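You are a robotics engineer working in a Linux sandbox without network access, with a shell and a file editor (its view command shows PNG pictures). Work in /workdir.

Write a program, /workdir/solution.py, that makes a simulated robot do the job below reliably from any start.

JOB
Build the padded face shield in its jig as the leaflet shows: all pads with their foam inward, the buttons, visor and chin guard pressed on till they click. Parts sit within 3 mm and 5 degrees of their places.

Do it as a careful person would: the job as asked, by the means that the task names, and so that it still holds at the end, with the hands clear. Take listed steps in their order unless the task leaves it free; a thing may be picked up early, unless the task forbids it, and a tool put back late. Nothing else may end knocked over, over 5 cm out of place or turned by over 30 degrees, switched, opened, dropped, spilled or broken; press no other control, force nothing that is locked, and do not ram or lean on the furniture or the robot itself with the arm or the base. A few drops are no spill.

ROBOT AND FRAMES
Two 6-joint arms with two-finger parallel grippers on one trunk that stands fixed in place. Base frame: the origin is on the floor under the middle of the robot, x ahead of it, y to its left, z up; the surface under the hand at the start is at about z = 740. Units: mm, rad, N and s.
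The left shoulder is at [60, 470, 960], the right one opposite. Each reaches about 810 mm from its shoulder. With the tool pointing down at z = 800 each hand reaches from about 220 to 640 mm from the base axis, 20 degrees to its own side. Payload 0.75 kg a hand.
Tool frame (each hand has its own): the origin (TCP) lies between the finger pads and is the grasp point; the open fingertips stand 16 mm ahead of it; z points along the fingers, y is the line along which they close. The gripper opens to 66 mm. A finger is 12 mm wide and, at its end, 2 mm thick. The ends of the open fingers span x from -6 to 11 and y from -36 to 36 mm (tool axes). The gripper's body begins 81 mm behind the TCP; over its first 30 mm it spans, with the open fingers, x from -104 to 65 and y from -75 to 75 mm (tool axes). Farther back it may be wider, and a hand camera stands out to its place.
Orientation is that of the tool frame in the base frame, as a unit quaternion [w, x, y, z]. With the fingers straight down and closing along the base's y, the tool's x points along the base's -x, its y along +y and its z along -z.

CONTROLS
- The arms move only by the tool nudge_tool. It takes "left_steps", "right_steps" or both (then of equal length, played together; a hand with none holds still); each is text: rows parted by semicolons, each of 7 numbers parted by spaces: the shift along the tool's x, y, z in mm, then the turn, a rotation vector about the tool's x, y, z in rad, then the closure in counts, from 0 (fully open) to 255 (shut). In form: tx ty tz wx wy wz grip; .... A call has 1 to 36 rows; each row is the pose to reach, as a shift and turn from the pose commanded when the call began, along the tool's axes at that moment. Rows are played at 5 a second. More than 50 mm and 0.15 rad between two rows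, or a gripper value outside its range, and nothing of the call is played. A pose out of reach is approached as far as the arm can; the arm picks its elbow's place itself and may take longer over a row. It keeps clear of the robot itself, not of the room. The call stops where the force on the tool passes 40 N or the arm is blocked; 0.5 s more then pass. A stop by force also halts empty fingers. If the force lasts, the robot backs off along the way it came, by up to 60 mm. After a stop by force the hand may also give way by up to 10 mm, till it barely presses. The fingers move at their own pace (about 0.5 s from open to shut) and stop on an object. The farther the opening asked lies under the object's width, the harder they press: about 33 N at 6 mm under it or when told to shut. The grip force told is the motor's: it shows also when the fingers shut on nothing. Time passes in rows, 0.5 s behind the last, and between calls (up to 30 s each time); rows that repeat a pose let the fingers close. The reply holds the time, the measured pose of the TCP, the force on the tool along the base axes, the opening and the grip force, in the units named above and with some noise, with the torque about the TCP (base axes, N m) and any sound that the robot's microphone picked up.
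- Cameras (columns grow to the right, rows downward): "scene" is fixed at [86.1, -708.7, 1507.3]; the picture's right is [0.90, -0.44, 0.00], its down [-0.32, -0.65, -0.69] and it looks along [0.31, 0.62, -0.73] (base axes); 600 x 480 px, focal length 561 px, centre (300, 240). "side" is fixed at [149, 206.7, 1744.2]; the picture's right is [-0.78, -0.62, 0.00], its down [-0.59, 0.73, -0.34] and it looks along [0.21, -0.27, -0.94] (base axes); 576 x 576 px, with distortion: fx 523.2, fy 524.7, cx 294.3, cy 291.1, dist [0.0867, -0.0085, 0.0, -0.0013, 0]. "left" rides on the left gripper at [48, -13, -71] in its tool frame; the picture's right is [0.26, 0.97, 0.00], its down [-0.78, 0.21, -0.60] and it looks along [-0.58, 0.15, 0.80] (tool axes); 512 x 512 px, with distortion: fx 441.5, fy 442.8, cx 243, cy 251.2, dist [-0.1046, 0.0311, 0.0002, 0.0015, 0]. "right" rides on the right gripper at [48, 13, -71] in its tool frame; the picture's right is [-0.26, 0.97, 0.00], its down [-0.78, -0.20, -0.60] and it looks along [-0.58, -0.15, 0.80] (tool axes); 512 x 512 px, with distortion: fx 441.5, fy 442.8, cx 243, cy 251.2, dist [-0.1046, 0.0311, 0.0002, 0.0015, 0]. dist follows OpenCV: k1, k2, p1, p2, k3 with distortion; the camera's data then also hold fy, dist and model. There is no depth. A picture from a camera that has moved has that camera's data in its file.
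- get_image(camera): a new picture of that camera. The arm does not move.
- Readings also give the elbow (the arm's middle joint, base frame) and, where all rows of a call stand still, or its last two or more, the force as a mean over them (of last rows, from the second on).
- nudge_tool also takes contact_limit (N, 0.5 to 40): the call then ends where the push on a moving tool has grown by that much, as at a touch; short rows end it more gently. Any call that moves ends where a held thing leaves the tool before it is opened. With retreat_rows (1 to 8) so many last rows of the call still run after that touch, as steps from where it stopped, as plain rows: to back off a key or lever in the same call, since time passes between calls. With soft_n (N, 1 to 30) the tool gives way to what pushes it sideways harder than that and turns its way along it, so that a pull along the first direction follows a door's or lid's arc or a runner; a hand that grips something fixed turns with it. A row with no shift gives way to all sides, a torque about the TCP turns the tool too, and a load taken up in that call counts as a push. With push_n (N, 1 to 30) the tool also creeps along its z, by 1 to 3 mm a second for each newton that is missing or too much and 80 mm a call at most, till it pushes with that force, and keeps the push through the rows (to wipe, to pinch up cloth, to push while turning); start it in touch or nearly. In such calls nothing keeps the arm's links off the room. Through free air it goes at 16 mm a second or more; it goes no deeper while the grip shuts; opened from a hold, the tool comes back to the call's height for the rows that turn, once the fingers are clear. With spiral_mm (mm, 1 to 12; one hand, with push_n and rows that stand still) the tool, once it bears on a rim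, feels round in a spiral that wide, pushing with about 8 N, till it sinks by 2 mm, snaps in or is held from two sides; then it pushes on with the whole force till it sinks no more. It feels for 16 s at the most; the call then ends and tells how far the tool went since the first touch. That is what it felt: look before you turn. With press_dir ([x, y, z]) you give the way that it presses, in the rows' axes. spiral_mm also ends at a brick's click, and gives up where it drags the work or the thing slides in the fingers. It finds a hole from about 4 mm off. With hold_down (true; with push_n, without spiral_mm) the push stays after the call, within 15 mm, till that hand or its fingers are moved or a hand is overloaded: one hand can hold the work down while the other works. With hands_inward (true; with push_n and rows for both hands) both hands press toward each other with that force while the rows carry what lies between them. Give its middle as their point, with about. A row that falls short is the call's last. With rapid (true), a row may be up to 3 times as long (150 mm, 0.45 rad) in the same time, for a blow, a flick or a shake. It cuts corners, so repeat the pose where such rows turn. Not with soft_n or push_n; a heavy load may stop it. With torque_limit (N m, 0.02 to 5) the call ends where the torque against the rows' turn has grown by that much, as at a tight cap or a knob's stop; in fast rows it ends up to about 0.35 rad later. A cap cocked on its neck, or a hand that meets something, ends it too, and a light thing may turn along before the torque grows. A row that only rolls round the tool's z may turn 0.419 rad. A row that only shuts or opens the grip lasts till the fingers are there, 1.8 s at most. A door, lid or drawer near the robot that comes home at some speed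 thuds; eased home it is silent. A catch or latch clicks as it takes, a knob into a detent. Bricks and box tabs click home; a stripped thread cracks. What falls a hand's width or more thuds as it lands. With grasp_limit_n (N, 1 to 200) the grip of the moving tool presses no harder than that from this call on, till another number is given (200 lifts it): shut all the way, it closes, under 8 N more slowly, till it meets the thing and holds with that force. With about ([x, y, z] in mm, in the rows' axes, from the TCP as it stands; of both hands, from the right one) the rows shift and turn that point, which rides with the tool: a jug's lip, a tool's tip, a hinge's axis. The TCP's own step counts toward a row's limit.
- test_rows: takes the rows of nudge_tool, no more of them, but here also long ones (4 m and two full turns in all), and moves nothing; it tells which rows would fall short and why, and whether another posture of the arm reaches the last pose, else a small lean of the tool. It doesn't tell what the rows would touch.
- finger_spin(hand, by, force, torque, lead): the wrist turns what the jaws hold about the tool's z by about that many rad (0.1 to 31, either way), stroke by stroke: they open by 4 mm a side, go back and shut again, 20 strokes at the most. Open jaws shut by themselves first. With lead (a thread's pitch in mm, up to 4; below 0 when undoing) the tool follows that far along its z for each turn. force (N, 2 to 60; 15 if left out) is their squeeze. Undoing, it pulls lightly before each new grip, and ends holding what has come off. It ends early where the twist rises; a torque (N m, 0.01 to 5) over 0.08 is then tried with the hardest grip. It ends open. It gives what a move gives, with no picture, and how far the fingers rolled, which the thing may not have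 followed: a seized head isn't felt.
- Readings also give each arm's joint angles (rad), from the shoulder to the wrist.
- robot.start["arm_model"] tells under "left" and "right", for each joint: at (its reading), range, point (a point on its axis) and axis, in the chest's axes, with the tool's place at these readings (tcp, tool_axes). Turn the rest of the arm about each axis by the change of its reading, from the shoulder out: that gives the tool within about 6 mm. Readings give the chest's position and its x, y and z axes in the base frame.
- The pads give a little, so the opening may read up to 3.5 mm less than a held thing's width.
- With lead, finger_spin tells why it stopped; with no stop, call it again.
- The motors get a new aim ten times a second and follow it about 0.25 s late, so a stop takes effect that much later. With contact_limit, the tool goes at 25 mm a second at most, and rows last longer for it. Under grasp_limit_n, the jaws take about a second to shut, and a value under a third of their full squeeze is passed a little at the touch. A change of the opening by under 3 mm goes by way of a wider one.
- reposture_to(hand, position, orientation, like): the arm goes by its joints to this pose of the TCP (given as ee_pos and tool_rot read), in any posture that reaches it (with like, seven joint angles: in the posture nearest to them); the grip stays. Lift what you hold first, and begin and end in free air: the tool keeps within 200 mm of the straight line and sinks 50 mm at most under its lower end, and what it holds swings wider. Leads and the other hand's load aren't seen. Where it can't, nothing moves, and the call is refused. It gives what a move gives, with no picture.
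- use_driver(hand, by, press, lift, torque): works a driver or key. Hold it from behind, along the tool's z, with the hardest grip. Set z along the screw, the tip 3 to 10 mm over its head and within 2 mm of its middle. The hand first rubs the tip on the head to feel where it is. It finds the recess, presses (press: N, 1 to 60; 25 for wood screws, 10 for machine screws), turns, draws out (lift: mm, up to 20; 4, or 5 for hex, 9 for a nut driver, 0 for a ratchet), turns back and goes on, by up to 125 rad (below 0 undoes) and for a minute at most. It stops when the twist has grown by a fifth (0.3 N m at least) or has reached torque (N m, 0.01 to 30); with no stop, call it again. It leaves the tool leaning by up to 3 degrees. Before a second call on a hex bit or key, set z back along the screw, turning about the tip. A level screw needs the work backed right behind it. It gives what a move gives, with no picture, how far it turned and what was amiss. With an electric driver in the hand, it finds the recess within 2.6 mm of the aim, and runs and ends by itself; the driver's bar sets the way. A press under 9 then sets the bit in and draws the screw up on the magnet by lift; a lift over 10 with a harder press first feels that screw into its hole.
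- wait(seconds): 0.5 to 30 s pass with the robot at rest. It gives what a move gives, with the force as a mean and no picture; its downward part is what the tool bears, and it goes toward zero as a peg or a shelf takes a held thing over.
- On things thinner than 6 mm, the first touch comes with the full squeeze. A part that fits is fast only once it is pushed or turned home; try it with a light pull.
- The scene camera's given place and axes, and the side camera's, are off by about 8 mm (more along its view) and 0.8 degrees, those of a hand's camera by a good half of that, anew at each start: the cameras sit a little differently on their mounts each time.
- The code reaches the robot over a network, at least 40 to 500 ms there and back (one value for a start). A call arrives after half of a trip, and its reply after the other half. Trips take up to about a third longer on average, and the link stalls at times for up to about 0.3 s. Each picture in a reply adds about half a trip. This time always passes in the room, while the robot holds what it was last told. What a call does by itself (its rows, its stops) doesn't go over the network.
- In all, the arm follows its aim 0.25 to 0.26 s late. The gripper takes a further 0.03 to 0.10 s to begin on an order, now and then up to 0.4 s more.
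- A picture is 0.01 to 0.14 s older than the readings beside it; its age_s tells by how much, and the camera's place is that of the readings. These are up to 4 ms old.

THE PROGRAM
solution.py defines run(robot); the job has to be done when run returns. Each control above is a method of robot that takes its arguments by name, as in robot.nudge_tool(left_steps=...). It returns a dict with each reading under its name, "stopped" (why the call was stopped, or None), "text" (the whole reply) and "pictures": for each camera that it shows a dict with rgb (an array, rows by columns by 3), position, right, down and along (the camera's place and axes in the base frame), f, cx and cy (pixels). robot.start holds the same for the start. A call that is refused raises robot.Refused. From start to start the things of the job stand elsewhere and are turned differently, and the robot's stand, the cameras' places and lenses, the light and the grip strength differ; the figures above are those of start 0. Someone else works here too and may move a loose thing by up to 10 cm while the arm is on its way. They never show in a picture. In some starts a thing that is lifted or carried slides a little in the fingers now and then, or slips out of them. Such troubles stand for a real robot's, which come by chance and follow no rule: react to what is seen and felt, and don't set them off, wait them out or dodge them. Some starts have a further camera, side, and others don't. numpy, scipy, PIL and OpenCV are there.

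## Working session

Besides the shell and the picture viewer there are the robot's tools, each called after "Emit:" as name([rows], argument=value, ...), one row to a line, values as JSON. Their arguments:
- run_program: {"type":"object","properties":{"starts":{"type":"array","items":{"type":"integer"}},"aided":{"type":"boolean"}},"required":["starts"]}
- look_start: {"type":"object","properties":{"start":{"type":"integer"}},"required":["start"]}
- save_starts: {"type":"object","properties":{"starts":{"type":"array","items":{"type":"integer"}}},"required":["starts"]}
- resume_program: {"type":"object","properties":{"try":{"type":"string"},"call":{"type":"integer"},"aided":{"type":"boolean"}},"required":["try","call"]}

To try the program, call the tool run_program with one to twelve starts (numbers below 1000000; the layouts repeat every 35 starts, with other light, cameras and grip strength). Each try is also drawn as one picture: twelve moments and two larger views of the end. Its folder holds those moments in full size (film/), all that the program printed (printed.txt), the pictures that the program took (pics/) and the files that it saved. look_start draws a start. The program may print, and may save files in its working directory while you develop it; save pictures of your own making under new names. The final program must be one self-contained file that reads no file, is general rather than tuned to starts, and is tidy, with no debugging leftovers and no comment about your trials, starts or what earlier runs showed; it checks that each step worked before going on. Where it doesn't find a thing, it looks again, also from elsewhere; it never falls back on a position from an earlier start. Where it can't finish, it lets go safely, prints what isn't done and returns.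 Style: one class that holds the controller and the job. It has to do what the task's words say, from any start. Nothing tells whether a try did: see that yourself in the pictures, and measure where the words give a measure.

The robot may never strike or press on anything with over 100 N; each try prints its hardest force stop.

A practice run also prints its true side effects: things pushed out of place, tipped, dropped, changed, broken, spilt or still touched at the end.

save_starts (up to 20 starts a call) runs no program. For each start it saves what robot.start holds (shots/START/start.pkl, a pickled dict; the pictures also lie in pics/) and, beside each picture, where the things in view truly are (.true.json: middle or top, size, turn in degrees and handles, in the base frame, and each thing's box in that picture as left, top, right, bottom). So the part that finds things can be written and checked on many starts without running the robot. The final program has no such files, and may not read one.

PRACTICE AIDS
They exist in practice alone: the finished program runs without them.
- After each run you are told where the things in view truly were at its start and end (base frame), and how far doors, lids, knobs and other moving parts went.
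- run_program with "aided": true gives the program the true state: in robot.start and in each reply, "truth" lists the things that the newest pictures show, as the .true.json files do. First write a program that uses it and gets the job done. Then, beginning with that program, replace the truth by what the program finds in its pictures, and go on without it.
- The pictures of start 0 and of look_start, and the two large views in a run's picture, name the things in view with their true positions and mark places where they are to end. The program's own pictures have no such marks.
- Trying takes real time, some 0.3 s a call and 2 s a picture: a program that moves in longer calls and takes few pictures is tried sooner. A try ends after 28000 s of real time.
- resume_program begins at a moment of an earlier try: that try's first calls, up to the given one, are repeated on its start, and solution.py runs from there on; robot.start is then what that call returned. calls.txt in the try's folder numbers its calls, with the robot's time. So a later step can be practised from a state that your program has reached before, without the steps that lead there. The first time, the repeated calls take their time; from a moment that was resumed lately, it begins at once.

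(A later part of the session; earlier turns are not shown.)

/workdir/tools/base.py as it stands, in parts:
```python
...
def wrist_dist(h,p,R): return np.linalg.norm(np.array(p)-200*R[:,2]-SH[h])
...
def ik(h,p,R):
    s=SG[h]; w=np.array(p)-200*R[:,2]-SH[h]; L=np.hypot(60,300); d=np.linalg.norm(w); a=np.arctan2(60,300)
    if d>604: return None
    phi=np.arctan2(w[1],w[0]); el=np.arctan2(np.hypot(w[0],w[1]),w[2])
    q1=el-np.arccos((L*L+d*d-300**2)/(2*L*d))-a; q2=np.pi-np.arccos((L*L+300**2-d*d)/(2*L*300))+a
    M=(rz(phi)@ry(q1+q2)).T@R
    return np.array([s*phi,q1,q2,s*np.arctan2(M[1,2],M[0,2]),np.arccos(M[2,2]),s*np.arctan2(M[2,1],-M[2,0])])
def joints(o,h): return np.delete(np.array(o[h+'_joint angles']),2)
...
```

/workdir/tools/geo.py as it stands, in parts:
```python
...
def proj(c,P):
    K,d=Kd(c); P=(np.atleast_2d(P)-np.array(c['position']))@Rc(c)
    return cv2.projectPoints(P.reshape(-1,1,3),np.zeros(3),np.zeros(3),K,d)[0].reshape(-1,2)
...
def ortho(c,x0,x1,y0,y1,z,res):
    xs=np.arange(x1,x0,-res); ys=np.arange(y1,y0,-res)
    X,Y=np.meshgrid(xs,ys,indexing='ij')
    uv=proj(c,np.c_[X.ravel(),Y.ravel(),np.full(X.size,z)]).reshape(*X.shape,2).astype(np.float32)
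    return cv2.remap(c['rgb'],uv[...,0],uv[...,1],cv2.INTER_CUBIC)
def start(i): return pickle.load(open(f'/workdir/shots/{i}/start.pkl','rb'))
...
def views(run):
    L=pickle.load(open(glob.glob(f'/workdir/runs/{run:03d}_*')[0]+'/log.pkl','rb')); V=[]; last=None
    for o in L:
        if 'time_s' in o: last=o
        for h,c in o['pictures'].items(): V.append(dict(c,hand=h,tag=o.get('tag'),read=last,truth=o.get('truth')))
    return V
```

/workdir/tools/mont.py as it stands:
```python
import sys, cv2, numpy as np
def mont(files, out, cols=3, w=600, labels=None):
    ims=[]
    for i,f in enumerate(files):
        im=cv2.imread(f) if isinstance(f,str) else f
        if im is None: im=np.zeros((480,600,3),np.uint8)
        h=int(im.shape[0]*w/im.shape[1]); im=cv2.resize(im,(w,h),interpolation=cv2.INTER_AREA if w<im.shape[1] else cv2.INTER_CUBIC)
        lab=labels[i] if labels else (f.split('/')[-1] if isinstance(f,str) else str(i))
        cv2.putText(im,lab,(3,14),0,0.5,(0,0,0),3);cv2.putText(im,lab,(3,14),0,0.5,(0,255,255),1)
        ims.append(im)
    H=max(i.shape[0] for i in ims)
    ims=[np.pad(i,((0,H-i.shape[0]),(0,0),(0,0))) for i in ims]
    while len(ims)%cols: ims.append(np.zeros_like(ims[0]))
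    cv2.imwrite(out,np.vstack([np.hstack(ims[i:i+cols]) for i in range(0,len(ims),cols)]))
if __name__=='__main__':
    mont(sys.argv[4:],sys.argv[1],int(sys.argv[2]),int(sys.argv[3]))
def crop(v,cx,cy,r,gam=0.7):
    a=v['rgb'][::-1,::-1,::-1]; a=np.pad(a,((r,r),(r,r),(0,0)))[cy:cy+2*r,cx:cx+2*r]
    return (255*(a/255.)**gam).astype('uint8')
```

View /workdir/v/a.png

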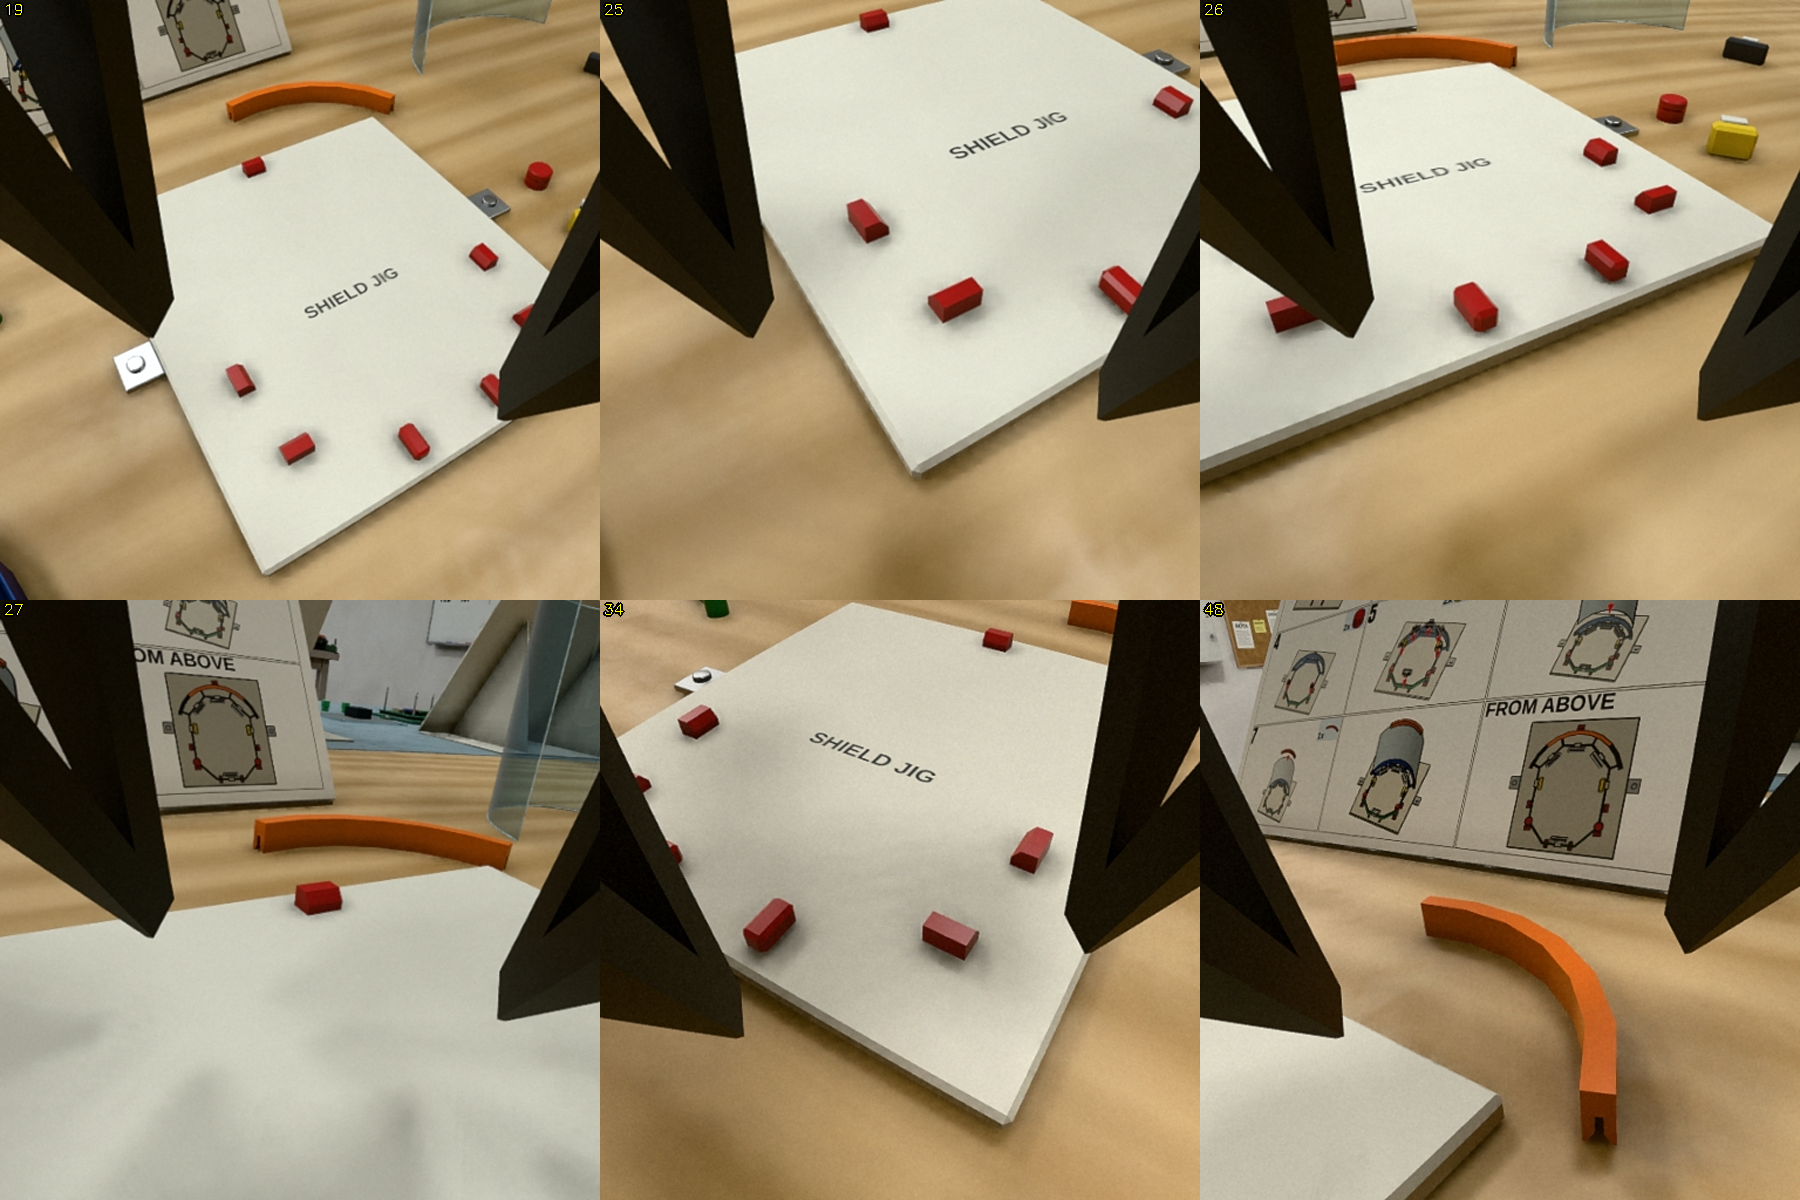

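```bash
cd /workdir; python3 -c "
import sys; sys.path.insert(0,'tools')
from base import *; from geo import *
np.set_printoptions(linewidth=200,suppress=True,precision=1)
L=pickle.load(open('runs/006_start2/log.pkl','rb'))
n=0
for i,o in enumerate(L):
    if o['pictures']:
        h=list(o['pictures'])[0]; a,b,pr=L[i-2],L[i-1],[x for x in L[:i-2] if 'cmd' in x][-1]
        qc=ik(h,*b['cmd'][h]); qp=ik(h,*pr['cmd'][h])
        if n%2==0: print(h[0],'mv',np.sign(qc-qp).astype(int),'e0',1000*(joints(a,h)-qc),'e1',1000*(joints(b,h)-qc),'dp',np.array(b[h+'_ee_pos'])-b['cmd'][h][0],'F',np.array(b[h+'_contact_force']),round(wrist_dist(h,*b['cmd'][h])))
        n+=1
"
```

```text
l mv [-1 -1  1  1  1 -1] e0 [ 4.5 16.2 -8.3  2.2 -5.2  6.4] e1 [ 4.5 16.2 -7.3  5.2 -4.2  4.4] dp [ 0.6 -3.2 -3.8] F [ 9.7 -3.5 -2.2] 447
l mv [ 0  0  0  0 -1  0] e0 [-2.5 12.7 -6.6 11.6 -6.8 -3.9] e1 [-2.5 12.7 -6.6  9.6 -6.8 -3.9] dp [ 1.3 -2.7 -2.4] F [ 7.1 -2.9 -3.3] 348
l mv [ 0  1  1 -1 -1 -1] e0 [ -0.6  -6.1 -13.9   9.    7.4  -9.6] e1 [ -0.6  -4.1 -12.9   9.    6.4  -9.6] dp [ 3.3 -3.5  4.5] F [ 2.  -0.4  4.2] 347
l mv [-1 -1  1  1 -1  1] e0 [  3.3  19.  -14.7   7.   15.1  -9.7] e1 [  3.3  17.  -12.7  10.   11.1  -9.7] dp [-1.3 -2.2 -3.2] F [ 9.7 -4.8 -4.5] 376
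l mv [ 0  1  1  1 -1 -1] e0 [  5.2  -5.  -14.3  10.   12.7  -3.8] e1 [  5.2  -4.  -12.3  10.    9.7  -3.8] dp [ 1.4 -4.6  4.6] F [ 0.9 -0.2  4.2] 390
l mv [-1  1  1 -1 -1  1] e0 [-0.3 -7.9 -9.4  7.4  7.3 -6.5] e1 [-0.3 -7.9 -8.4  7.4  5.3 -6.5] dp [ 0.8 -3.   5.2] F [ 0.2 -0.8  3.4] 456
l mv [ 0  1  1  1 -1 -1] e0 [ 5.6 -9.4  0.3  7.  11.3 -8.5] e1 [  5.6  -7.4   0.3  20.    6.3 -13.5] dp [-0.  -3.8  4.1] F [1.5 0.  4.5] 299
l mv [-1  1  1  1 -1 -1] e0 [ 1.5 -3.6 -8.5 12.  10.6 -5.5] e1 [ 0.5 -1.6 -7.5 12.   8.6 -5.5] dp [-0.5 -2.9  3.8] F [ 0.6 -0.5  4.5] 530
l mv [-1  1 -1  1 -1 -1] e0 [-2.1 -6.3  4.9  7.3  4.9 -1.7] e1 [-2.1 -5.3  1.9 11.3  4.9 -3.7] dp [-1.3  1.   1.9] F [-7.9  3.2  3.4] 447
l mv [ 1  1  1 -1 -1  1] e0 [  0.2   1.4 -14.5  15.    6.1 -10.3] e1 [  0.2   3.4 -14.5  15.    5.1 -10.3] dp [ 0.9 -3.5  2.9] F [-0.6 -0.4  3.8] 556
l mv [0 0 0 0 0 0] e0 [ 3.3 -3.8  3.9  0.  -3.6  0.3] e1 [ 3.3 -3.8  1.9  0.  -1.6  0.3] dp [-1.3 -0.8  1.6] F [-7.4 12.5 -2.1] 557
l mv [ 0  0  0  0  0 -1] e0 [-0.4 18.3 -9.9  1.4  3.3 -3.8] e1 [-0.4 18.3 -9.9  1.4  3.3 -3.8] dp [ 0.6 -0.6 -4.4] F [ 6.4 -8.1 -3.4] 372
l mv [0 0 0 0 0 0] e0 [  0.8  23.8 -10.5   3.    2.1  -2.2] e1 [ 0.8 22.8 -8.5  3.   2.1 -2.2] dp [-0.3 -0.7 -7.3] F [  7.4 -10.9  -3.1] 478
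l mv [ 1  1  1 -1 -1  1] e0 [  1.  -11.   -4.5   8.4  10.4  -7.3] e1 [ 1.  -9.  -4.5  6.4  6.4 -5.3] dp [ 0.  -1.6  5.7] F [-0.1  0.1  4.4] 432
l mv [ 1 -1  1  1  1 -1] e0 [ 0.5 21.1 -9.4  2.6 -1.7  0.4] e1 [ 0.5 19.1 -8.4  6.6 -1.7 -0.6] dp [-0.8 -0.8 -5.9] F [ 6.7 -6.3 -7.3] 408
l mv [ 0  1  1 -1 -1  1] e0 [ -0.4  -6.2 -15.7  10.5  16.6  -8.3] e1 [-0.4 -4.2 -8.7 -8.5  2.6  3.7] dp [ 2.9 -3.3  4.9] F [ 1.3 -1.6  4. ] 363
r mv [0 0 0 0 0 1] e0 [-1.7  3.2 -7.3 -7.   3.5 -0.7] e1 [-1.7  3.2 -7.3 -7.   3.5 -0.7] dp [ 2.  -1.2  0.5] F [-6.3 -6.5 -0.8] 539
r mv [-1  1 -1  1  1 -1] e0 [-1.2 -7.2  9.5 -9.  -5.9 -0.2] e1 [-1.2 -4.2  4.5 -5.  -1.9 -2.2] dp [ 1.3 -1.5  1.6] F [-6.6 -9.8  0.8] 506
r mv [-1  1 -1  1  1  1] e0 [ -0.7  -7.3   9.2 -12.   -3.5   4.3] e1 [-0.7 -7.3  7.2 -7.  -1.5  4.3] dp [ 0.2 -1.7  2.5] F [-9.  -8.4  1.6] 507
r mv [ 0  1  1  1 -1 -1] e0 [  2.4  -2.7 -15.1  -6.4   9.8   8.4] e1 [  2.4  -0.7 -13.1  -5.4   6.8   8.4] dp [2.5 2.4 3.9] F [1.5 0.  4.9] 477
r mv [-1  1  1  1 -1  1] e0 [ -1.4  -0.3 -17.7  -4.5  15.6  -1.1] e1 [ -1.4   1.7 -17.7  -4.5  13.6  -1.1] dp [2.4 0.5 4.5] F [1.1 0.4 3.3] 577
r mv [ 0  1  1  1 -1 -1] e0 [  0.5  -3.3 -13.6  -4.3   7.6   0.3] e1 [ -0.5  -1.3 -13.6  -4.3   3.6   0.3] dp [3.4 2.1 4.1] F [1.6 0.5 4.3] 439
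r mv [ 0  1  1  1 -1 -1] e0 [ -0.5  -5.  -11.8  -6.6   7.3   3.3] e1 [-0.5 -4.  -9.8 -6.6  4.3  3.3] dp [3.9 1.5 3.7] F [0.4 1.4 3.7] 463
r mv [-1  1  1  1 -1 -1] e0 [  4.3  -8.6 -11.  -13.4   7.6  10.3] e1 [  2.3  -3.6 -10.   -8.4   2.6   9.3] dp [2.7 2.3 3.3] F [0.6 0.2 4.5] 323
r mv [ 1  1  1  1 -1 -1] e0 [ -2.8   1.  -20.9  -5.5  21.6   2.4] e1 [ -2.8   2.  -18.9  -3.5  17.6   1.4] dp [ 2.1 -0.1  4.6] F [1.2 0.8 3.7] 549
```

```bash
cd /workdir; rm -f v/a.png; python3 -c "
import sys; sys.path.insert(0,'tools')
from mont import *; from geo import *
V=views(6)
def og(v,cx,cy,r,z):
    res=r/350; im=ortho(v,cx-r,cx+r,cy-r,cy+r,z,res)[...,::-1].copy(); im=(255*(im/255.)**.7).astype('uint8')
    for k in range(-200,201,20):
        p=int((r-k)/res)
        cv2.line(im,(p,0),(p,8),(0,0,0));cv2.line(im,(0,p),(8,p),(0,0,0))
        cv2.putText(im,str(cy+k),(p-12,30),0,.35,(255,255,255));cv2.putText(im,str(cx+k),(10,p+3),0,.35,(255,255,255))
        for k2 in range(-200,201,20): cv2.circle(im,(p,int((r-k2)/res)),1,(255,0,255),-1)
    return im
c=start(2)['pictures']['scene']
mont([og(V[0],380,320,140,752),og(V[19],460,40,140,748)],'v/a.png',2,700)
"
```

```text
(no output)
```

View /workdir/v/a.png

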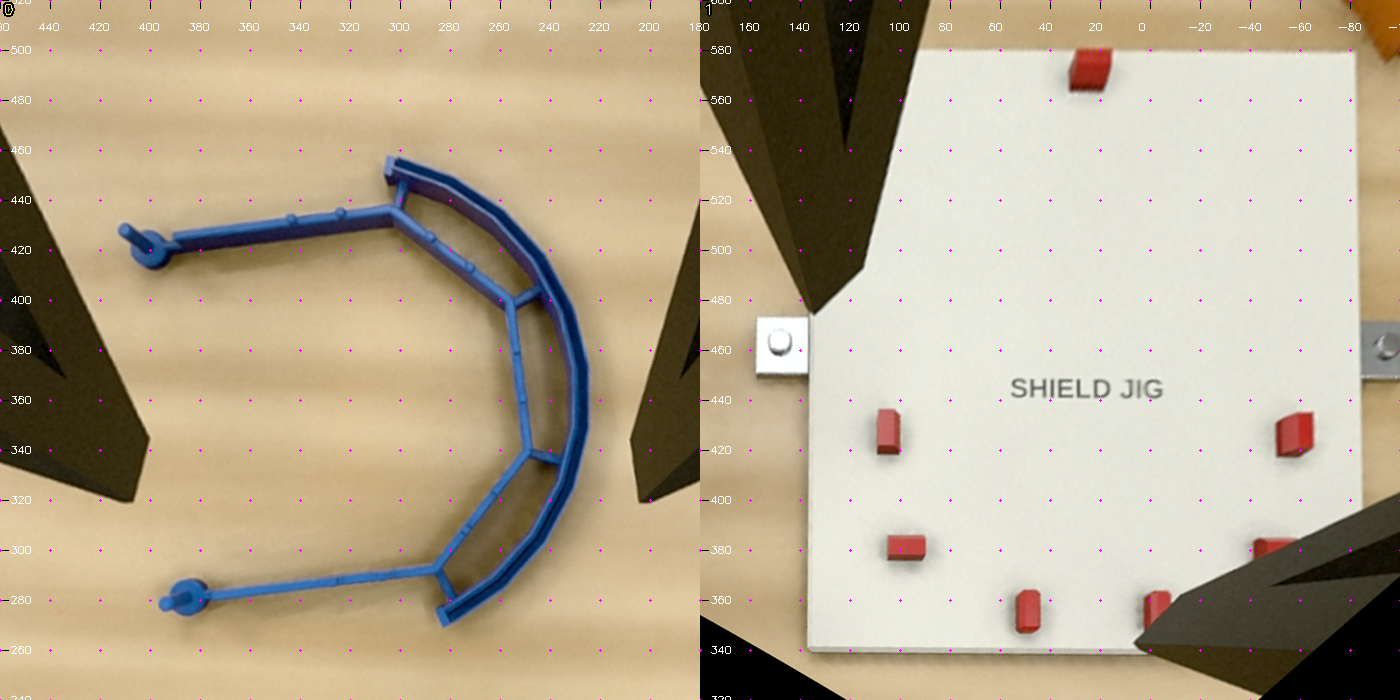

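```bash
cd /workdir; rm -f v/a.png; python3 -c "
import sys; sys.path.insert(0,'tools')
from mont import *; from geo import *
V=views(6)
C=[(11,215,245,60,.5),(7,360,270,50,.5),(8,240,235,50,.5),(5,50,350,55,.5),(8,385,440,60,.5),(13,320,255,55,.5),(15,295,265,45,.6),(48,340,440,45,.7)]
mont([crop(V[i],x,y,r,g) for i,x,y,r,g in C],'v/a.png',4,420)
"
```

```text
(no output)
```

View /workdir/v/a.png

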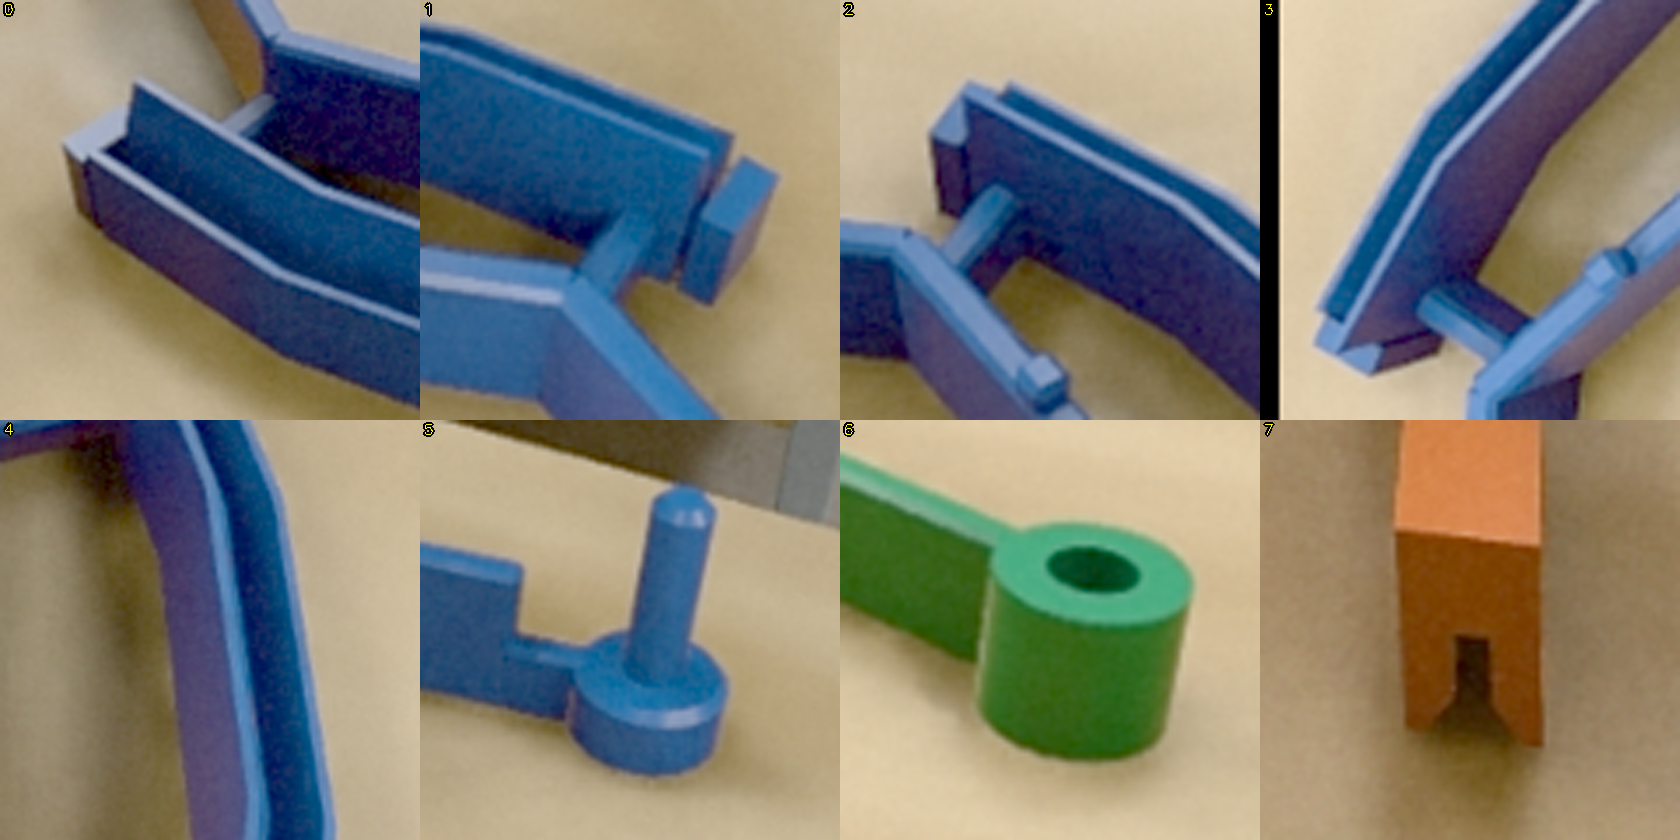

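```bash
cd /workdir; mkdir -p src; cat > src/a_head.py <<'E'
"""Builds the padded face shield in its jig with two arms and their hand cameras."""

import itertools
from types import SimpleNamespace as Record

import cv2
import numpy as np
from scipy.spatial import ConvexHull
from scipy.spatial.transform import Rotation

TABLE = 740.0
HANDS = ("left", "right")
UP = np.array([0.0, 0.0, 1.0])


# ---------------------------------------------------------------- poses (4 x 4, mm)

def pose(position=(0, 0, 0), axes=None):
    matrix = np.eye(4)
    matrix[:3, 3] = position
    if axes is not None:
        matrix[:3, :3] = axes
    return matrix


def turn(axis, angle):
    """A pure turn about axis 0, 1 or 2."""
    i, j = (axis + 1) % 3, (axis + 2) % 3
    matrix = np.eye(4)
    matrix[i, i] = matrix[j, j] = np.cos(angle)
    matrix[j, i] = np.sin(angle)
    matrix[i, j] = -matrix[j, i]
    return matrix


def flat(x, y, z=0.0, yaw=0.0):
    return pose((x, y, z)) @ turn(2, yaw)


def shift(x, y, z):
    return pose((x, y, z))


def inverse(matrix):
    axes = matrix[:3, :3].T
    return pose(-axes @ matrix[:3, 3], axes)


def twist(vector):
    """The pose given by a shift and a rotation vector."""
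    return pose(vector[:3], cv2.Rodrigues(np.array(vector[3:], float))[0])


def untwist(matrix):
    return np.r_[matrix[:3, 3], Rotation.from_matrix(matrix[:3, :3]).as_rotvec()]


def carry(matrix, points):
    return np.asarray(points, float) @ matrix[:3, :3].T + matrix[:3, 3]


def heading(matrix):
    return np.arctan2(matrix[1, 0], matrix[0, 0])


def tilt(matrix):
    return np.arccos(np.clip(matrix[2, 2], -1, 1))


def wrap(angle):
    return (angle + np.pi) % (2 * np.pi) - np.pi


def norm(vector):
    return np.linalg.norm(vector, axis=-1)


def unit(vector):
    return vector / (norm(vector)[..., None] + 1e-12)


def dot(a, b):
    return np.einsum("...i,...i", a, b)

E
cat > src/b_solids.py <<'E'

# ---------------------------------------------------------------- solids made of convex pieces

def block(low, high, bevel=0.0):
    """Corner points of a box with bevelled edges."""
    middle, half = (np.add(low, high) / 2), np.subtract(high, low) / 2
    signs = np.array(list(itertools.product((-1, 1), repeat=3)))
    insets = bevel * (1 - np.eye(3)) if bevel else np.zeros((1, 3))
    return np.vstack([middle + signs * (half - inset) for inset in insets])


def bar(start, end, width, bottom, top, bevel=0.0):
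    """A box that stands on the line between two points of the plane."""
    along = np.subtract(end, start)
    place = flat(*start, 0, np.arctan2(along[1], along[0]))
    return carry(place, block((0, -width / 2, bottom), (norm(along), width / 2, top), bevel))


def lathe(middle, profile, sides=20):
    """A round piece from (radius, height) pairs."""
    angles = np.arange(sides) * 2 * np.pi / sides
    return np.array([(middle[0] + r * np.cos(a), middle[1] + r * np.sin(a), z)
                     for r, z in profile for a in angles])


def arc(profile, half_angle, count, centre=0.0):
    """Straight pieces that follow an arc round the x axis, from (radius, height) pairs."""
    angles = np.linspace(-half_angle, half_angle, count + 1)
    return [np.array([(centre + r * np.cos(a), r * np.sin(a), z) for r, z in profile for a in ends])
            for ends in zip(angles, angles[1:])]


def mirrored(pieces):
    return list(pieces) + [piece * (1, -1, 1) for piece in pieces]


def solid(spacing, **painted):
    """Planes of the convex pieces of each paint, and points along their edges."""
    planes, balls, paints, corners, edges = [], [], [], [], []
    for paint, pieces in painted.items():
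        for points in pieces:
            hull = ConvexHull(points)
            normals = hull.equations[:, :3]
            first = sum(map(len, corners))
            for i, k in itertools.product(range(len(normals)), range(3)):
                j = hull.neighbors[i, k]
                if j > i and normals[i] @ normals[j] < 0.9999:
                    a, b = np.delete(hull.simplices[i], k)
                    count = max(1, round(norm(points[a] - points[b]) / spacing))
                    edges += [(first + a, first + b, (n + 0.5) / count, PAINTS.index(paint),
                               *normals[i], *normals[j]) for n in range(count)]
            middle = (points.min(0) + points.max(0)) / 2
            planes.append(np.unique(hull.equations.round(5), axis=0))
            balls.append((*middle, norm(points - middle).max()))
            paints.append(PAINTS.index(paint))
            corners.append(points)
    most = max(map(len, planes))
    edges, corners = np.array(edges), np.vstack(corners)
    ends = edges[:, :2].astype(int)
    along = corners[ends[:, 1]] - corners[ends[:, 0]]
    return Record(planes=np.array([np.resize(p, (most, 4)) for p in planes], np.float32),
                  balls=np.array(balls), piece_paints=np.array(paints), corners=corners,
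                  ends=ends, parts=edges[:, 2:3],
                  points=corners[ends[:, 0]] + along * edges[:, 2:3], along=unit(along),
                  paints=edges[:, 3].astype(int), faces=edges[:, 4:].reshape(-1, 2, 3))


def cast(bodies, rays):
    """Depth, paint and index of the first body on each ray; bodies: (solid, pose in the camera)."""
    depth = np.full(len(rays), np.inf)
    paint, owner = np.zeros(len(rays), int), np.full(len(rays), -1)
    for index, (body, place) in enumerate(bodies):
        origin, local = inverse(place)[:3, 3], rays @ place[:3, :3]
        to_balls = body.balls[:, :3] - origin
        ahead = unit(local) @ to_balls.T
        ray, piece = np.nonzero((dot(to_balls, to_balls) - ahead ** 2 < body.balls[:, 3] ** 2)
                                & (ahead > -body.balls[:, 3]))
        slope = np.einsum("nfk,nk->nf", body.planes[piece, :, :3], local[ray].astype(np.float32))
        outside = (body.planes[:, :, :3] @ origin + body.planes[:, :, 3]).astype(np.float32)[piece]
        crossing = -outside / np.where(slope == 0, 1e-9, slope)
        enter = np.where(slope < 0, crossing, 0).max(1, initial=0)
        leave = np.where(slope >= 0, crossing, np.inf).min(1, initial=np.inf)
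        hits = np.flatnonzero((enter < leave) & (enter < depth[ray]))
        hits = hits[np.argsort(-enter[hits])]
        depth[ray[hits]] = enter[hits]
        paint[ray[hits]] = body.piece_paints[piece[hits]]
        owner[ray[hits]] = index
    return depth, paint, owner

E
cat > tools/vis0.py <<'E'
PAINTS=("wood","plate","blue","green","red","yellow","orange","black","white","finger","steel","glass")
COLOURS=np.array([(190,150,95),(205,203,185),(25,50,105),(25,105,35),(140,22,18),(170,140,15),(190,85,20),(28,28,28),(190,182,165),(22,17,8),(150,150,150),(150,140,110)],float)
def camera(c):
    R=np.array([c['right'],c['down'],c['along']],float).T; u,s,v=np.linalg.svd(R)
    return Record(rgb=c['rgb'].astype(np.float32),f=np.array([c['f'],c.get('fy',c['f'])]),centre=np.array([c['cx'],c['cy']]),dist=np.array(c.get('dist',[0]*5),float),place=pose(c['position'],u@v))
def pixels(view,xy):
    x,y=xy[...,0],xy[...,1]; r=np.minimum(x*x+y*y,1.5); k1,k2,p1,p2,k3=view.dist
    g=1+r*(k1+r*(k2+r*k3))
    return np.stack([x*g+2*p1*x*y+p2*(r+2*x*x),y*g+2*p2*x*y+p1*(r+2*y*y)],-1)*view.f+view.centre
def hom(xy): return np.concatenate([xy,np.ones(xy.shape[:-1]+(1,))],-1)
def sample(image,uv):
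    uv=uv.astype(np.float32); return cv2.remap(image,uv[...,0],uv[...,1],cv2.INTER_LINEAR,borderMode=cv2.BORDER_REPLICATE)
def feat(rgb):
    l=np.log(rgb+12); return np.stack([l[...,0]-l[...,1],l[...,2]-l[...,1],0.3*l[...,1]],-1)
def outline(view,bodies,k,margin=2.0):
    body,place=bodies[k]; eye=inverse(place)[:3,3]
    side=np.einsum('nik,nk->ni',body.faces,body.points-eye)
    i=np.flatnonzero(side[:,0]*side[:,1]<0)
    X=carry(place,body.points[i]); z=X[:,2]; xy=X[:,:2]/np.maximum(z,1)[:,None]
    uv=pixels(view,xy); h,w=view.rgb.shape[:2]
    keep=(z>15)&(uv>4).all(1)&(uv<(w-5,h-5)).all(1)
    i,X,z,xy=i[keep],X[keep],z[keep],xy[keep]
    m=np.cross(X,body.along[i]@place[:3,:3].T)
    m*=np.sign(dot(m,body.faces[i].sum(1)@place[:3,:3].T))[:,None]
    n=unit(m[:,:2]); px=1/view.f[0]
    d,p,o=cast(bodies,hom(np.vstack([xy+n*margin*px,xy-n*margin*px*0.5,xy+n*0.3*px])))
    d,p,o=d.reshape(3,-1),p.reshape(3,-1),o.reshape(3,-1)
    keep=((d[0]>z-1.5)|(o[0]==k))&(p[0]!=body.paints[i])&(p[1]==body.paints[i])&(o[1]==k)&(p[2]==p[0])&(d[2]>z-3)
    return Record(index=i[keep],xy=xy[keep],normal=n[keep],inner=body.paints[i][keep],outer=p[0][keep])
def edges(view,o,reach,colours=COLOURS):
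    s=np.arange(-reach-3,reach+3.01,0.5)
    prof=sample(view.rgb,pixels(view,o.xy[:,None]+o.normal[:,None]*s[None,:,None]/view.f[0]))
    F=feat(colours); u=F[o.inner]-F[o.outer]; u/=np.maximum(dot(u,u),0.02)[:,None]
    f=dot(feat(prof),u[:,None])
    sc=f[:,4:-8]-f[:,8:-4]; ss=s[6:-6]
    j=np.argmax(np.minimum(sc,1.2)*(1-0.4*(ss/(reach+1))**2),1); N=np.arange(len(j)); best=sc[N,j]
    win=prof[N[:,None],j[:,None]+np.arange(13)]
    A,Bc=win[:,:3].mean(1),win[:,-3:].mean(1)
    S=9*np.eye(3)+0.09*A[:,:,None]*A[:,None]+0.003*Bc[:,:,None]*Bc[:,None]
    w=np.linalg.solve(S,(Bc-A)[...,None])[...,0]; q=dot(w,Bc-A)+1e-9
    a=np.clip(dot(win[:,2:-2]-A[:,None],w[:,None])/q[:,None],-0.1,1.1)
    off=ss[j]+(0.5-a).sum(1)*0.5
    good=(best>0.2)&(q>30)
    return off,good
def slide(view,o,reach,colours=COLOURS):
    st=max(1,len(o.xy)//250); uv=pixels(view,o.xy[::st]); n=o.normal[::st]
    g=np.arange(-reach,reach+1,2.); D=np.stack(np.meshgrid(g,g),-1).reshape(-1,2)
    F=feat(colours); u=(F[o.inner]-F[o.outer])[::st]; u/=np.maximum(dot(u,u),0.02)[:,None]
    im=feat(cv2.GaussianBlur(view.rgb,(0,0),1.2))
    sc=np.clip(dot(sample(im,(uv-2.5*n)[:,None]+D)-sample(im,(uv+2.5*n)[:,None]+D),u[:,None]),-0.3,0.8).mean(0)
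    return D[sc.argmax()],sc.max()
def draw(view,outs,scale=2,offs=None):
    im=cv2.resize((255*(view.rgb/255)**0.7).astype(np.uint8)[...,::-1],None,fx=scale,fy=scale,interpolation=cv2.INTER_CUBIC)
    for o in outs:
        for u in pixels(view,o.xy): cv2.circle(im,tuple(((u+0.5)*scale-0.5).round().astype(int).tolist()),1 if scale>1.5 else 0,(255,0,255),-1)
    return im[::-1,::-1].copy()
E
cat > tools/pm.py <<'E'
# parametric models for offline fitting
def m_jig(P):
    L,W,H=P['L'],P['W'],P['H']
    def guide(x,y,yaw,l): 
        pr=[(0,0),(0,P['gh0']),(P['gc'],P['gh']),(P['gw'],P['gh']),(P['gw'],0)]
        return carry(flat(x,y,H,yaw),[(a,b,z) for a,z in pr for b in(-l/2,l/2)])
    red=[guide(P['fx'],0,0,P['gl'])]+mirrored([guide(P['sx'],P['sy'],np.pi/2,P['gl2']),guide(P['rx'],P['ry'],np.pi,P['gl3']),block((P['ux']-P['ul'],P['uy']-P['uw'],H),(P['ux']+P['ul'],P['uy']+P['uw'],H+P['uh']),P['ub'])])
    return dict(plate=[block((-L,-W,0),(L,W,H),P['pb'])],red=red,steel=mirrored([block((-12,W,0),(12,W+22,3))]))
P_jig=dict(L=120,W=110,H=8,pb=1.5,gh0=3,gh=7,gc=3.5,gw=8,fx=105,gl=16,gl2=16,gl3=16,sx=-33,sy=75,rx=-75,ry=72,ux=-105,uy=26,ul=8,uw=4,uh=6,ub=1.2)
def m_frame(P):
    y,xc,xb,yb,w,h,bv=[P[k] for k in('y','xc','xb','yb','w','h','bv')]; xp=P['xp']
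    def nubs(c,d):
        d=unit(np.array(d,float)); return [bar(c+d*s*(P['n0']),c+d*s*(P['n0']+P['nl']),w,h-1,h+P['nh'],bv) for s in(-1,1)]
    C=np.array([xc,y]);Bp=np.array([xb,yb]); cx=P['cx']; R=P['R']
    def strut(p,a): return bar(p,(cx+(R-2)*np.cos(a),(R-2)*np.sin(a)),P['sw'],0,P['sh'],bv)
    half=[bar((P['xa'],y),C,w,0,h,bv),bar((xp,y),(P['xa']+2,y),w,0,P['dh'],bv),bar(C,Bp,w,0,h,bv),*nubs((C+Bp)/2,Bp-C),*nubs(np.array([P['xt'],y]),(1,0)),
      lathe((xp,y),[(P['dr']-.8,0),(P['dr'],.8),(P['dr'],P['dh']-.8),(P['dr']-.8,P['dh'])]),lathe((xp,y),[(P['pr'],3),(P['pr'],P['ph']-P['pc']),(P['pt'],P['ph'])],12),
      strut(C,P['a1']),strut(Bp,P['a2']),carry(flat(cx,0,0,P['A']),block((R-P['e0'],P['e2'],0),(R+P['e1'],P['e3'],P['eh'])))]
    ch=arc([(R-P['ri'],0),(R-P['ri'],P['hi']),(R-P['ri']+P['ti'],P['hi']),(R-1,P['hi']-4),(R-1,0)],P['A'],NSEG,cx)+arc([(R+P['ro'],0),(R+P['ro'],P['ho']),(R+P['ro']-P['ti'],P['ho']),(R+1,P['ho']-4),(R+1,0)],P['A'],NSEG,cx)+arc([(R-2,0),(R-2,3),(R+2,3),(R+2,0)],P['A'],NSEG,cx)
    return dict(blue=mirrored(half)+[bar((xb,-yb),Bp,w,0,h,bv),*nubs(np.array([xb,0]),(0,1))]+ch)
NSEG=10
P_frame=dict(y=72,xc=32,xb=76,yb=30,w=3,h=12,bv=.6,xp=-68,n0=8.5,nl=3,nh=3,cx=4,R=96,sw=3,sh=6,xa=-57,dh=6,xt=0,dr=7,pr=2.5,ph=27,pc=2,pt=1,a1=1.16,a2=0.39,A=1.22,e0=4,e1=4,e2=1,e3=4,eh=12,ri=4,hi=17,ti=1,ro=4,ho=13)
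def m_strap(P):
    y,xb,yb,w,h,bv=[P[k] for k in('y','xb','yb','w','h','bv')]
    C=np.array([0,y]);Bp=np.array([xb,yb])
    half=[bar(C+unit(Bp-C)*5,Bp,w,0,h,bv),bar((xb,P['n0']),(xb,P['n0']+P['nl']),w,h-1,h+P['nh'],bv),lathe(C,[(P['r'],0),(P['r'],P['rh'])])]
    return dict(green=mirrored(half)+[bar((xb,-yb),Bp,w,0,h,bv)])
P_strap=dict(y=72,xb=-38,yb=34,w=3,h=12,bv=.6,n0=8.5,nl=3,nh=3,r=7,rh=12)
def m_pad(P,paint):
    c=P['c']
    return {paint:[block((-P['l'],P['f0'],P['z0']),(P['l'],P['f1'],P['z1']),P['b'])],'white':[block((-P['cl'],-c,P['ct']),(P['cl'],c,P['ch']),P['cb']),block((-P['cl'],-c,P['cz']),(P['cl'],-c+2,P['ct']+.5)),block((-P['cl'],c-2,P['cz']),(P['cl'],c,P['ct']+.5))]}
P_wide=dict(l=18,f0=4.2,f1=13.5,z0=0,z1=16,b=2,c=4.2,cl=7,ct=15,ch=17.5,cb=.5,cz=4)
P_temple=dict(P_wide,l=12)
def m_button(P): return dict(red=[lathe((0,0),[(P['r'],0),(P['r'],P['h']-P['b']),(P['r']-P['b'],P['h'])],28)])
P_button=dict(r=8.5,h=13,b=1)
def m_chin(P):
    R=P['R']; return dict(orange=arc([(R-P['w'],0),(R-P['w'],P['h']),(R+P['w'],P['h']),(R+P['w'],0)],P['A'],6,-R))
P_chin=dict(R=96,w=4,h=15,A=0.733)
E
cat > tools/env.py <<'E'
import sys; sys.path.insert(0,'/workdir/tools')
from geo import views,start,truth
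from mont import mont,crop
import pickle,time
for _f in ('src/a_head.py','src/b_solids.py','tools/vis0.py','tools/pm.py'): exec(open('/workdir/'+_f).read())
np.set_printoptions(linewidth=200,suppress=True,precision=2)
E
rm -f v/a.png; python3 -c "
exec(open('tools/env.py').read())
V=views(6); V0=views(5)
# finger silhouettes: median over many pictures
ims=[]
for h in HANDS:
    S=np.array([v['rgb'] for v in V if v['hand']==h]); m=np.percentile(S,70,axis=0).astype('uint8'); im=(255*(m/255.)**.5).astype('uint8')[...,::-1].copy()
    ims.append(im)
    v=[v for v in V if v['hand']==h][0]; r=v['read']; q=r[h+'_tool_rot']
    T=pose(r[h+'_ee_pos'],Rotation.from_quat([*q[1:],q[0]]).as_matrix()); print(h); print((inverse(T)@camera(v).place).round(4).tolist())
mont(ims,'v/a.png',2,768)
"
```

```text
left
[[0.2554, -0.7766, -0.5759, 47.4825], [0.9668, 0.2043, 0.1532, -12.0435], [-0.0014, -0.5959, 0.803, -70.8774], [0.0, 0.0, 0.0, 1.0]]
right
[[-0.2573, -0.7753, -0.5768, 47.8084], [0.9663, -0.2058, -0.1544, 13.3445], [0.001, -0.5971, 0.8022, -71.5468], [0.0, 0.0, 0.0, 1.0]]
```

View /workdir/v/a.png

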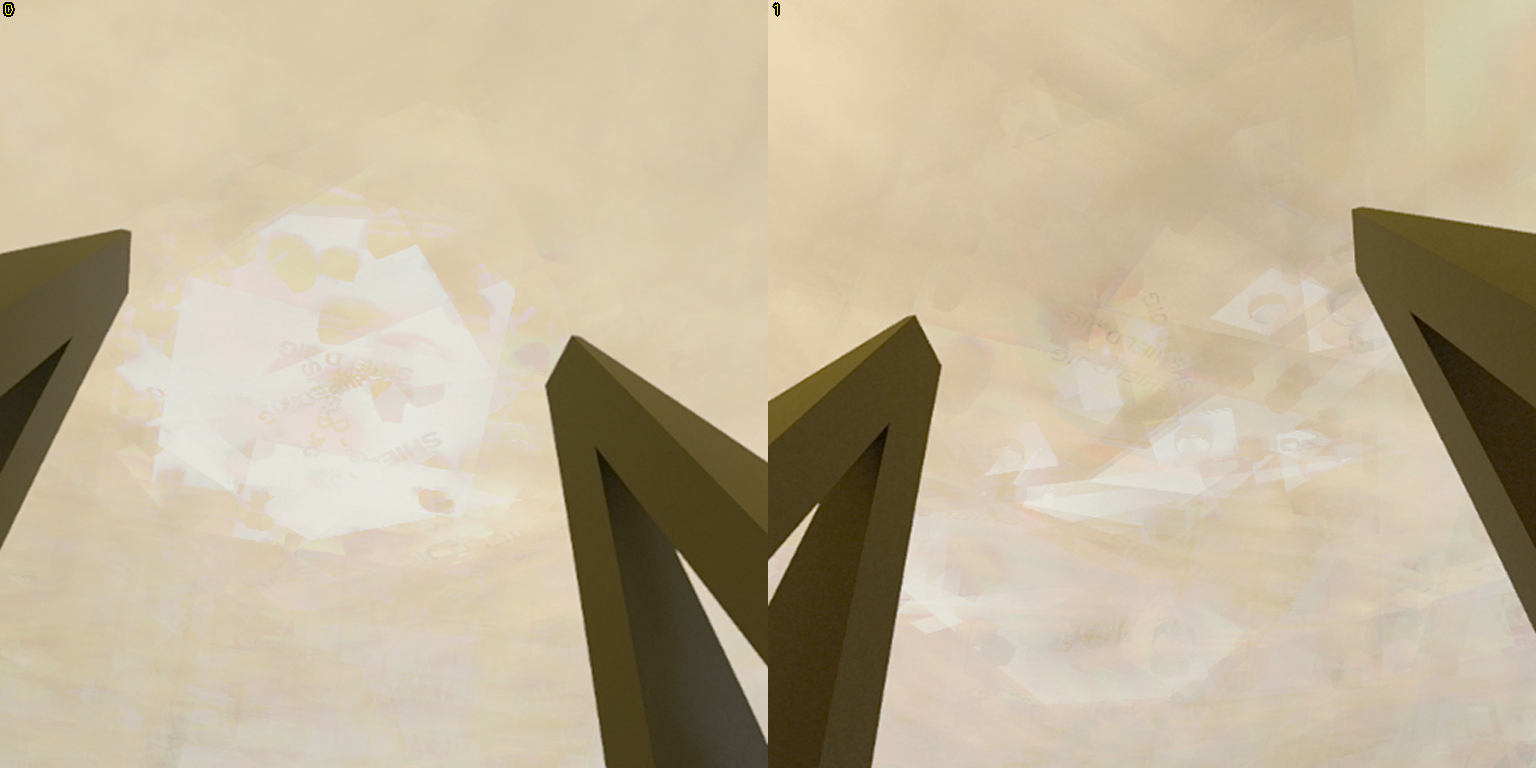

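```bash
cd /workdir; cat >> tools/pm.py <<'E'
def m_fing(P,gap=66):
    g=gap/2; z0,z1=P['zt'],-60
    one=np.array([(x,g+y,z) for z,x0,x1,t in((z0,P['a0'],P['a1'],P['t0']),(z1,P['b0'],P['b1'],P['t1'])) for x in(x0,x1) for y in(0,t)])
    return dict(finger=mirrored([one]))
P_fing=dict(zt=16,a0=-6,a1=6,t0=2,b0=-20,b1=20,t1=25)
def tool_of(v):
    r=v['read']; h=v['hand']; q=r[h+'_tool_rot']
    return pose(r[h+'_ee_pos'],Rotation.from_quat([*q[1:],q[0]]).as_matrix())
def bundle(model,P,free,items,spacing=2.,iters=(12,8,5,3,3,2),sig=(5,0.05),psig=3.,extra=None,verbose=True,first_slide=0):
    """items: Records with view, place (body in camera), others (list of bodies)"""
    P=dict(P); P0=dict(P)
    for it in items:
        if not hasattr(it,'prior'): it.prior=it.place.copy()
    for n,reach in enumerate(iters):
        def mk(P,it): return model(P,*getattr(it,'args',()))
        cache={}
        nf=len(free); H=np.zeros((nf+6*len(items),)*2); g=np.zeros(len(H)); rms=[]
        for k,it in enumerate(items):
            key=getattr(it,'args',())
            if key not in cache:
                cn=lambda Q:np.vstack([p for ps in mk(Q,it).values() for p in ps])
                S=solid(spacing,**mk(P,it)); cache[key]=S,[(cn({**P,f:P[f]+1e-3})-S.corners)/1e-3 for f in free]
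            S,dC=cache[key]
            if n==0 and first_slide:
                o=outline(it.view,[(S,it.place)]+it.others,0)
                if len(o.xy)>5:
                    d,sc=slide(it.view,o,first_slide); z=np.median(carry(it.place,S.points[o.index])[:,2])
                    it.place=shift(*(d/it.view.f*z),0)@it.place
            o=outline(it.view,[(S,it.place)]+it.others,0); it.out=o
            sl=slice(nf+6*k,nf+6*k+6); W=np.diag(1/np.repeat(sig,3)**2)
            H[sl,sl]+=W; g[sl]-=W@untwist(inverse(it.prior)@it.place)
            if len(o.xy)<5: continue
            off,good=edges(it.view,o,reach); it.off,it.good=off,good
            Xb=S.points[o.index]; X=carry(it.place,Xb); f=it.view.f[0]
            m=np.c_[o.normal,-dot(o.normal,o.xy)]*(f/X[:,2:]); mb=m@it.place[:3,:3]
            e=S.ends[o.index]; t=S.parts[o.index]
            J=np.column_stack([dot(mb,d[e[:,0]]*(1-t)+d[e[:,1]]*t) for d in dC]+[mb,np.cross(Xb,mb)])
            c=max(reach/3,0.6); w=good/(1+(off/c)**2)/0.5**2
            ix=np.r_[:nf,sl]; H[np.ix_(ix,ix)]+=J.T@(J*w[:,None]); g[ix]+=J.T@(w*off)
            it.rms=np.median(np.abs(off[good])) if good.any() else 9; rms.append(it.rms)
        for j,f in enumerate(free):
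            s=psig/(100 if f in('A','a1','a2') and abs(P0[f])<2 else 1); H[j,j]+=1/s**2; g[j]+=(P0[f]-P[f])/s**2
        if n<2:
            for j in range(nf): H[j,j]*=1+(3 if n==0 else 0.1)
        if extra: extra(P,free,H,g)
        x=np.linalg.solve(H,g)
        for j,f in enumerate(free): P[f]+=x[j]
        for k,it in enumerate(items): it.place=it.place@twist(x[nf+6*k:nf+6*k+6])
        if verbose: print(reach,'med',np.round(np.median(rms),3),np.round(np.max(rms),2))
    sd=np.sqrt(np.diag(np.linalg.inv(H)))
    print(', '.join(f'{f}={P[f]:.3f}({sd[j]:.2f})' for j,f in enumerate(free)))
    return P
E
rm -f v/a.png; python3 -c "
exec(open('tools/env.py').read())
items=[]
for i in range(0,36):
    s=start(i)
    for h in HANDS:
        v=dict(s['pictures'][h],hand=h,read=s); c=camera(v)
        items.append(Record(view=c,place=inverse(c.place)@tool_of(v),others=[]))
P=bundle(m_fing,P_fing,['b0','b1','t1','t0','a0','a1'],items,1.0,iters=(25,20,12,8,5,3,3,2),sig=(2.5,0.005),psig=10,first_slide=30)
D=np.array([untwist(inverse(it.prior)@it.place) for it in items]); print(D.mean(0),D.std(0),np.abs(D).max(0), D[::2].mean(0),D[1::2].mean(0))
mont([draw(it.view,[it.out]) for it in items[:3]],'v/a.png',3,512)
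"
```

```text
25 med 2.395 9.21
20 med 1.353 3.49
12 med 0.338 1.3
8 med 0.142 1.17
5 med 0.123 0.8
3 med 0.113 0.4
3 med 0.111 0.27
2 med 0.105 0.25
b0=-14.911(0.30), b1=27.678(0.30), t1=18.925(0.19), t0=1.476(0.03), a0=-2.355(0.29), a1=7.702(0.29)
[ 0.02 -0.11  1.46  0.    0.    0.  ] [3.31 2.86 4.48 0.03 0.01 0.01] [ 9.04  8.75 12.71  0.05  0.03  0.03] [ 0.54 -0.79  0.87 -0.03  0.   -0.01] [-0.51  0.58  2.04  0.03  0.    0.01]
```

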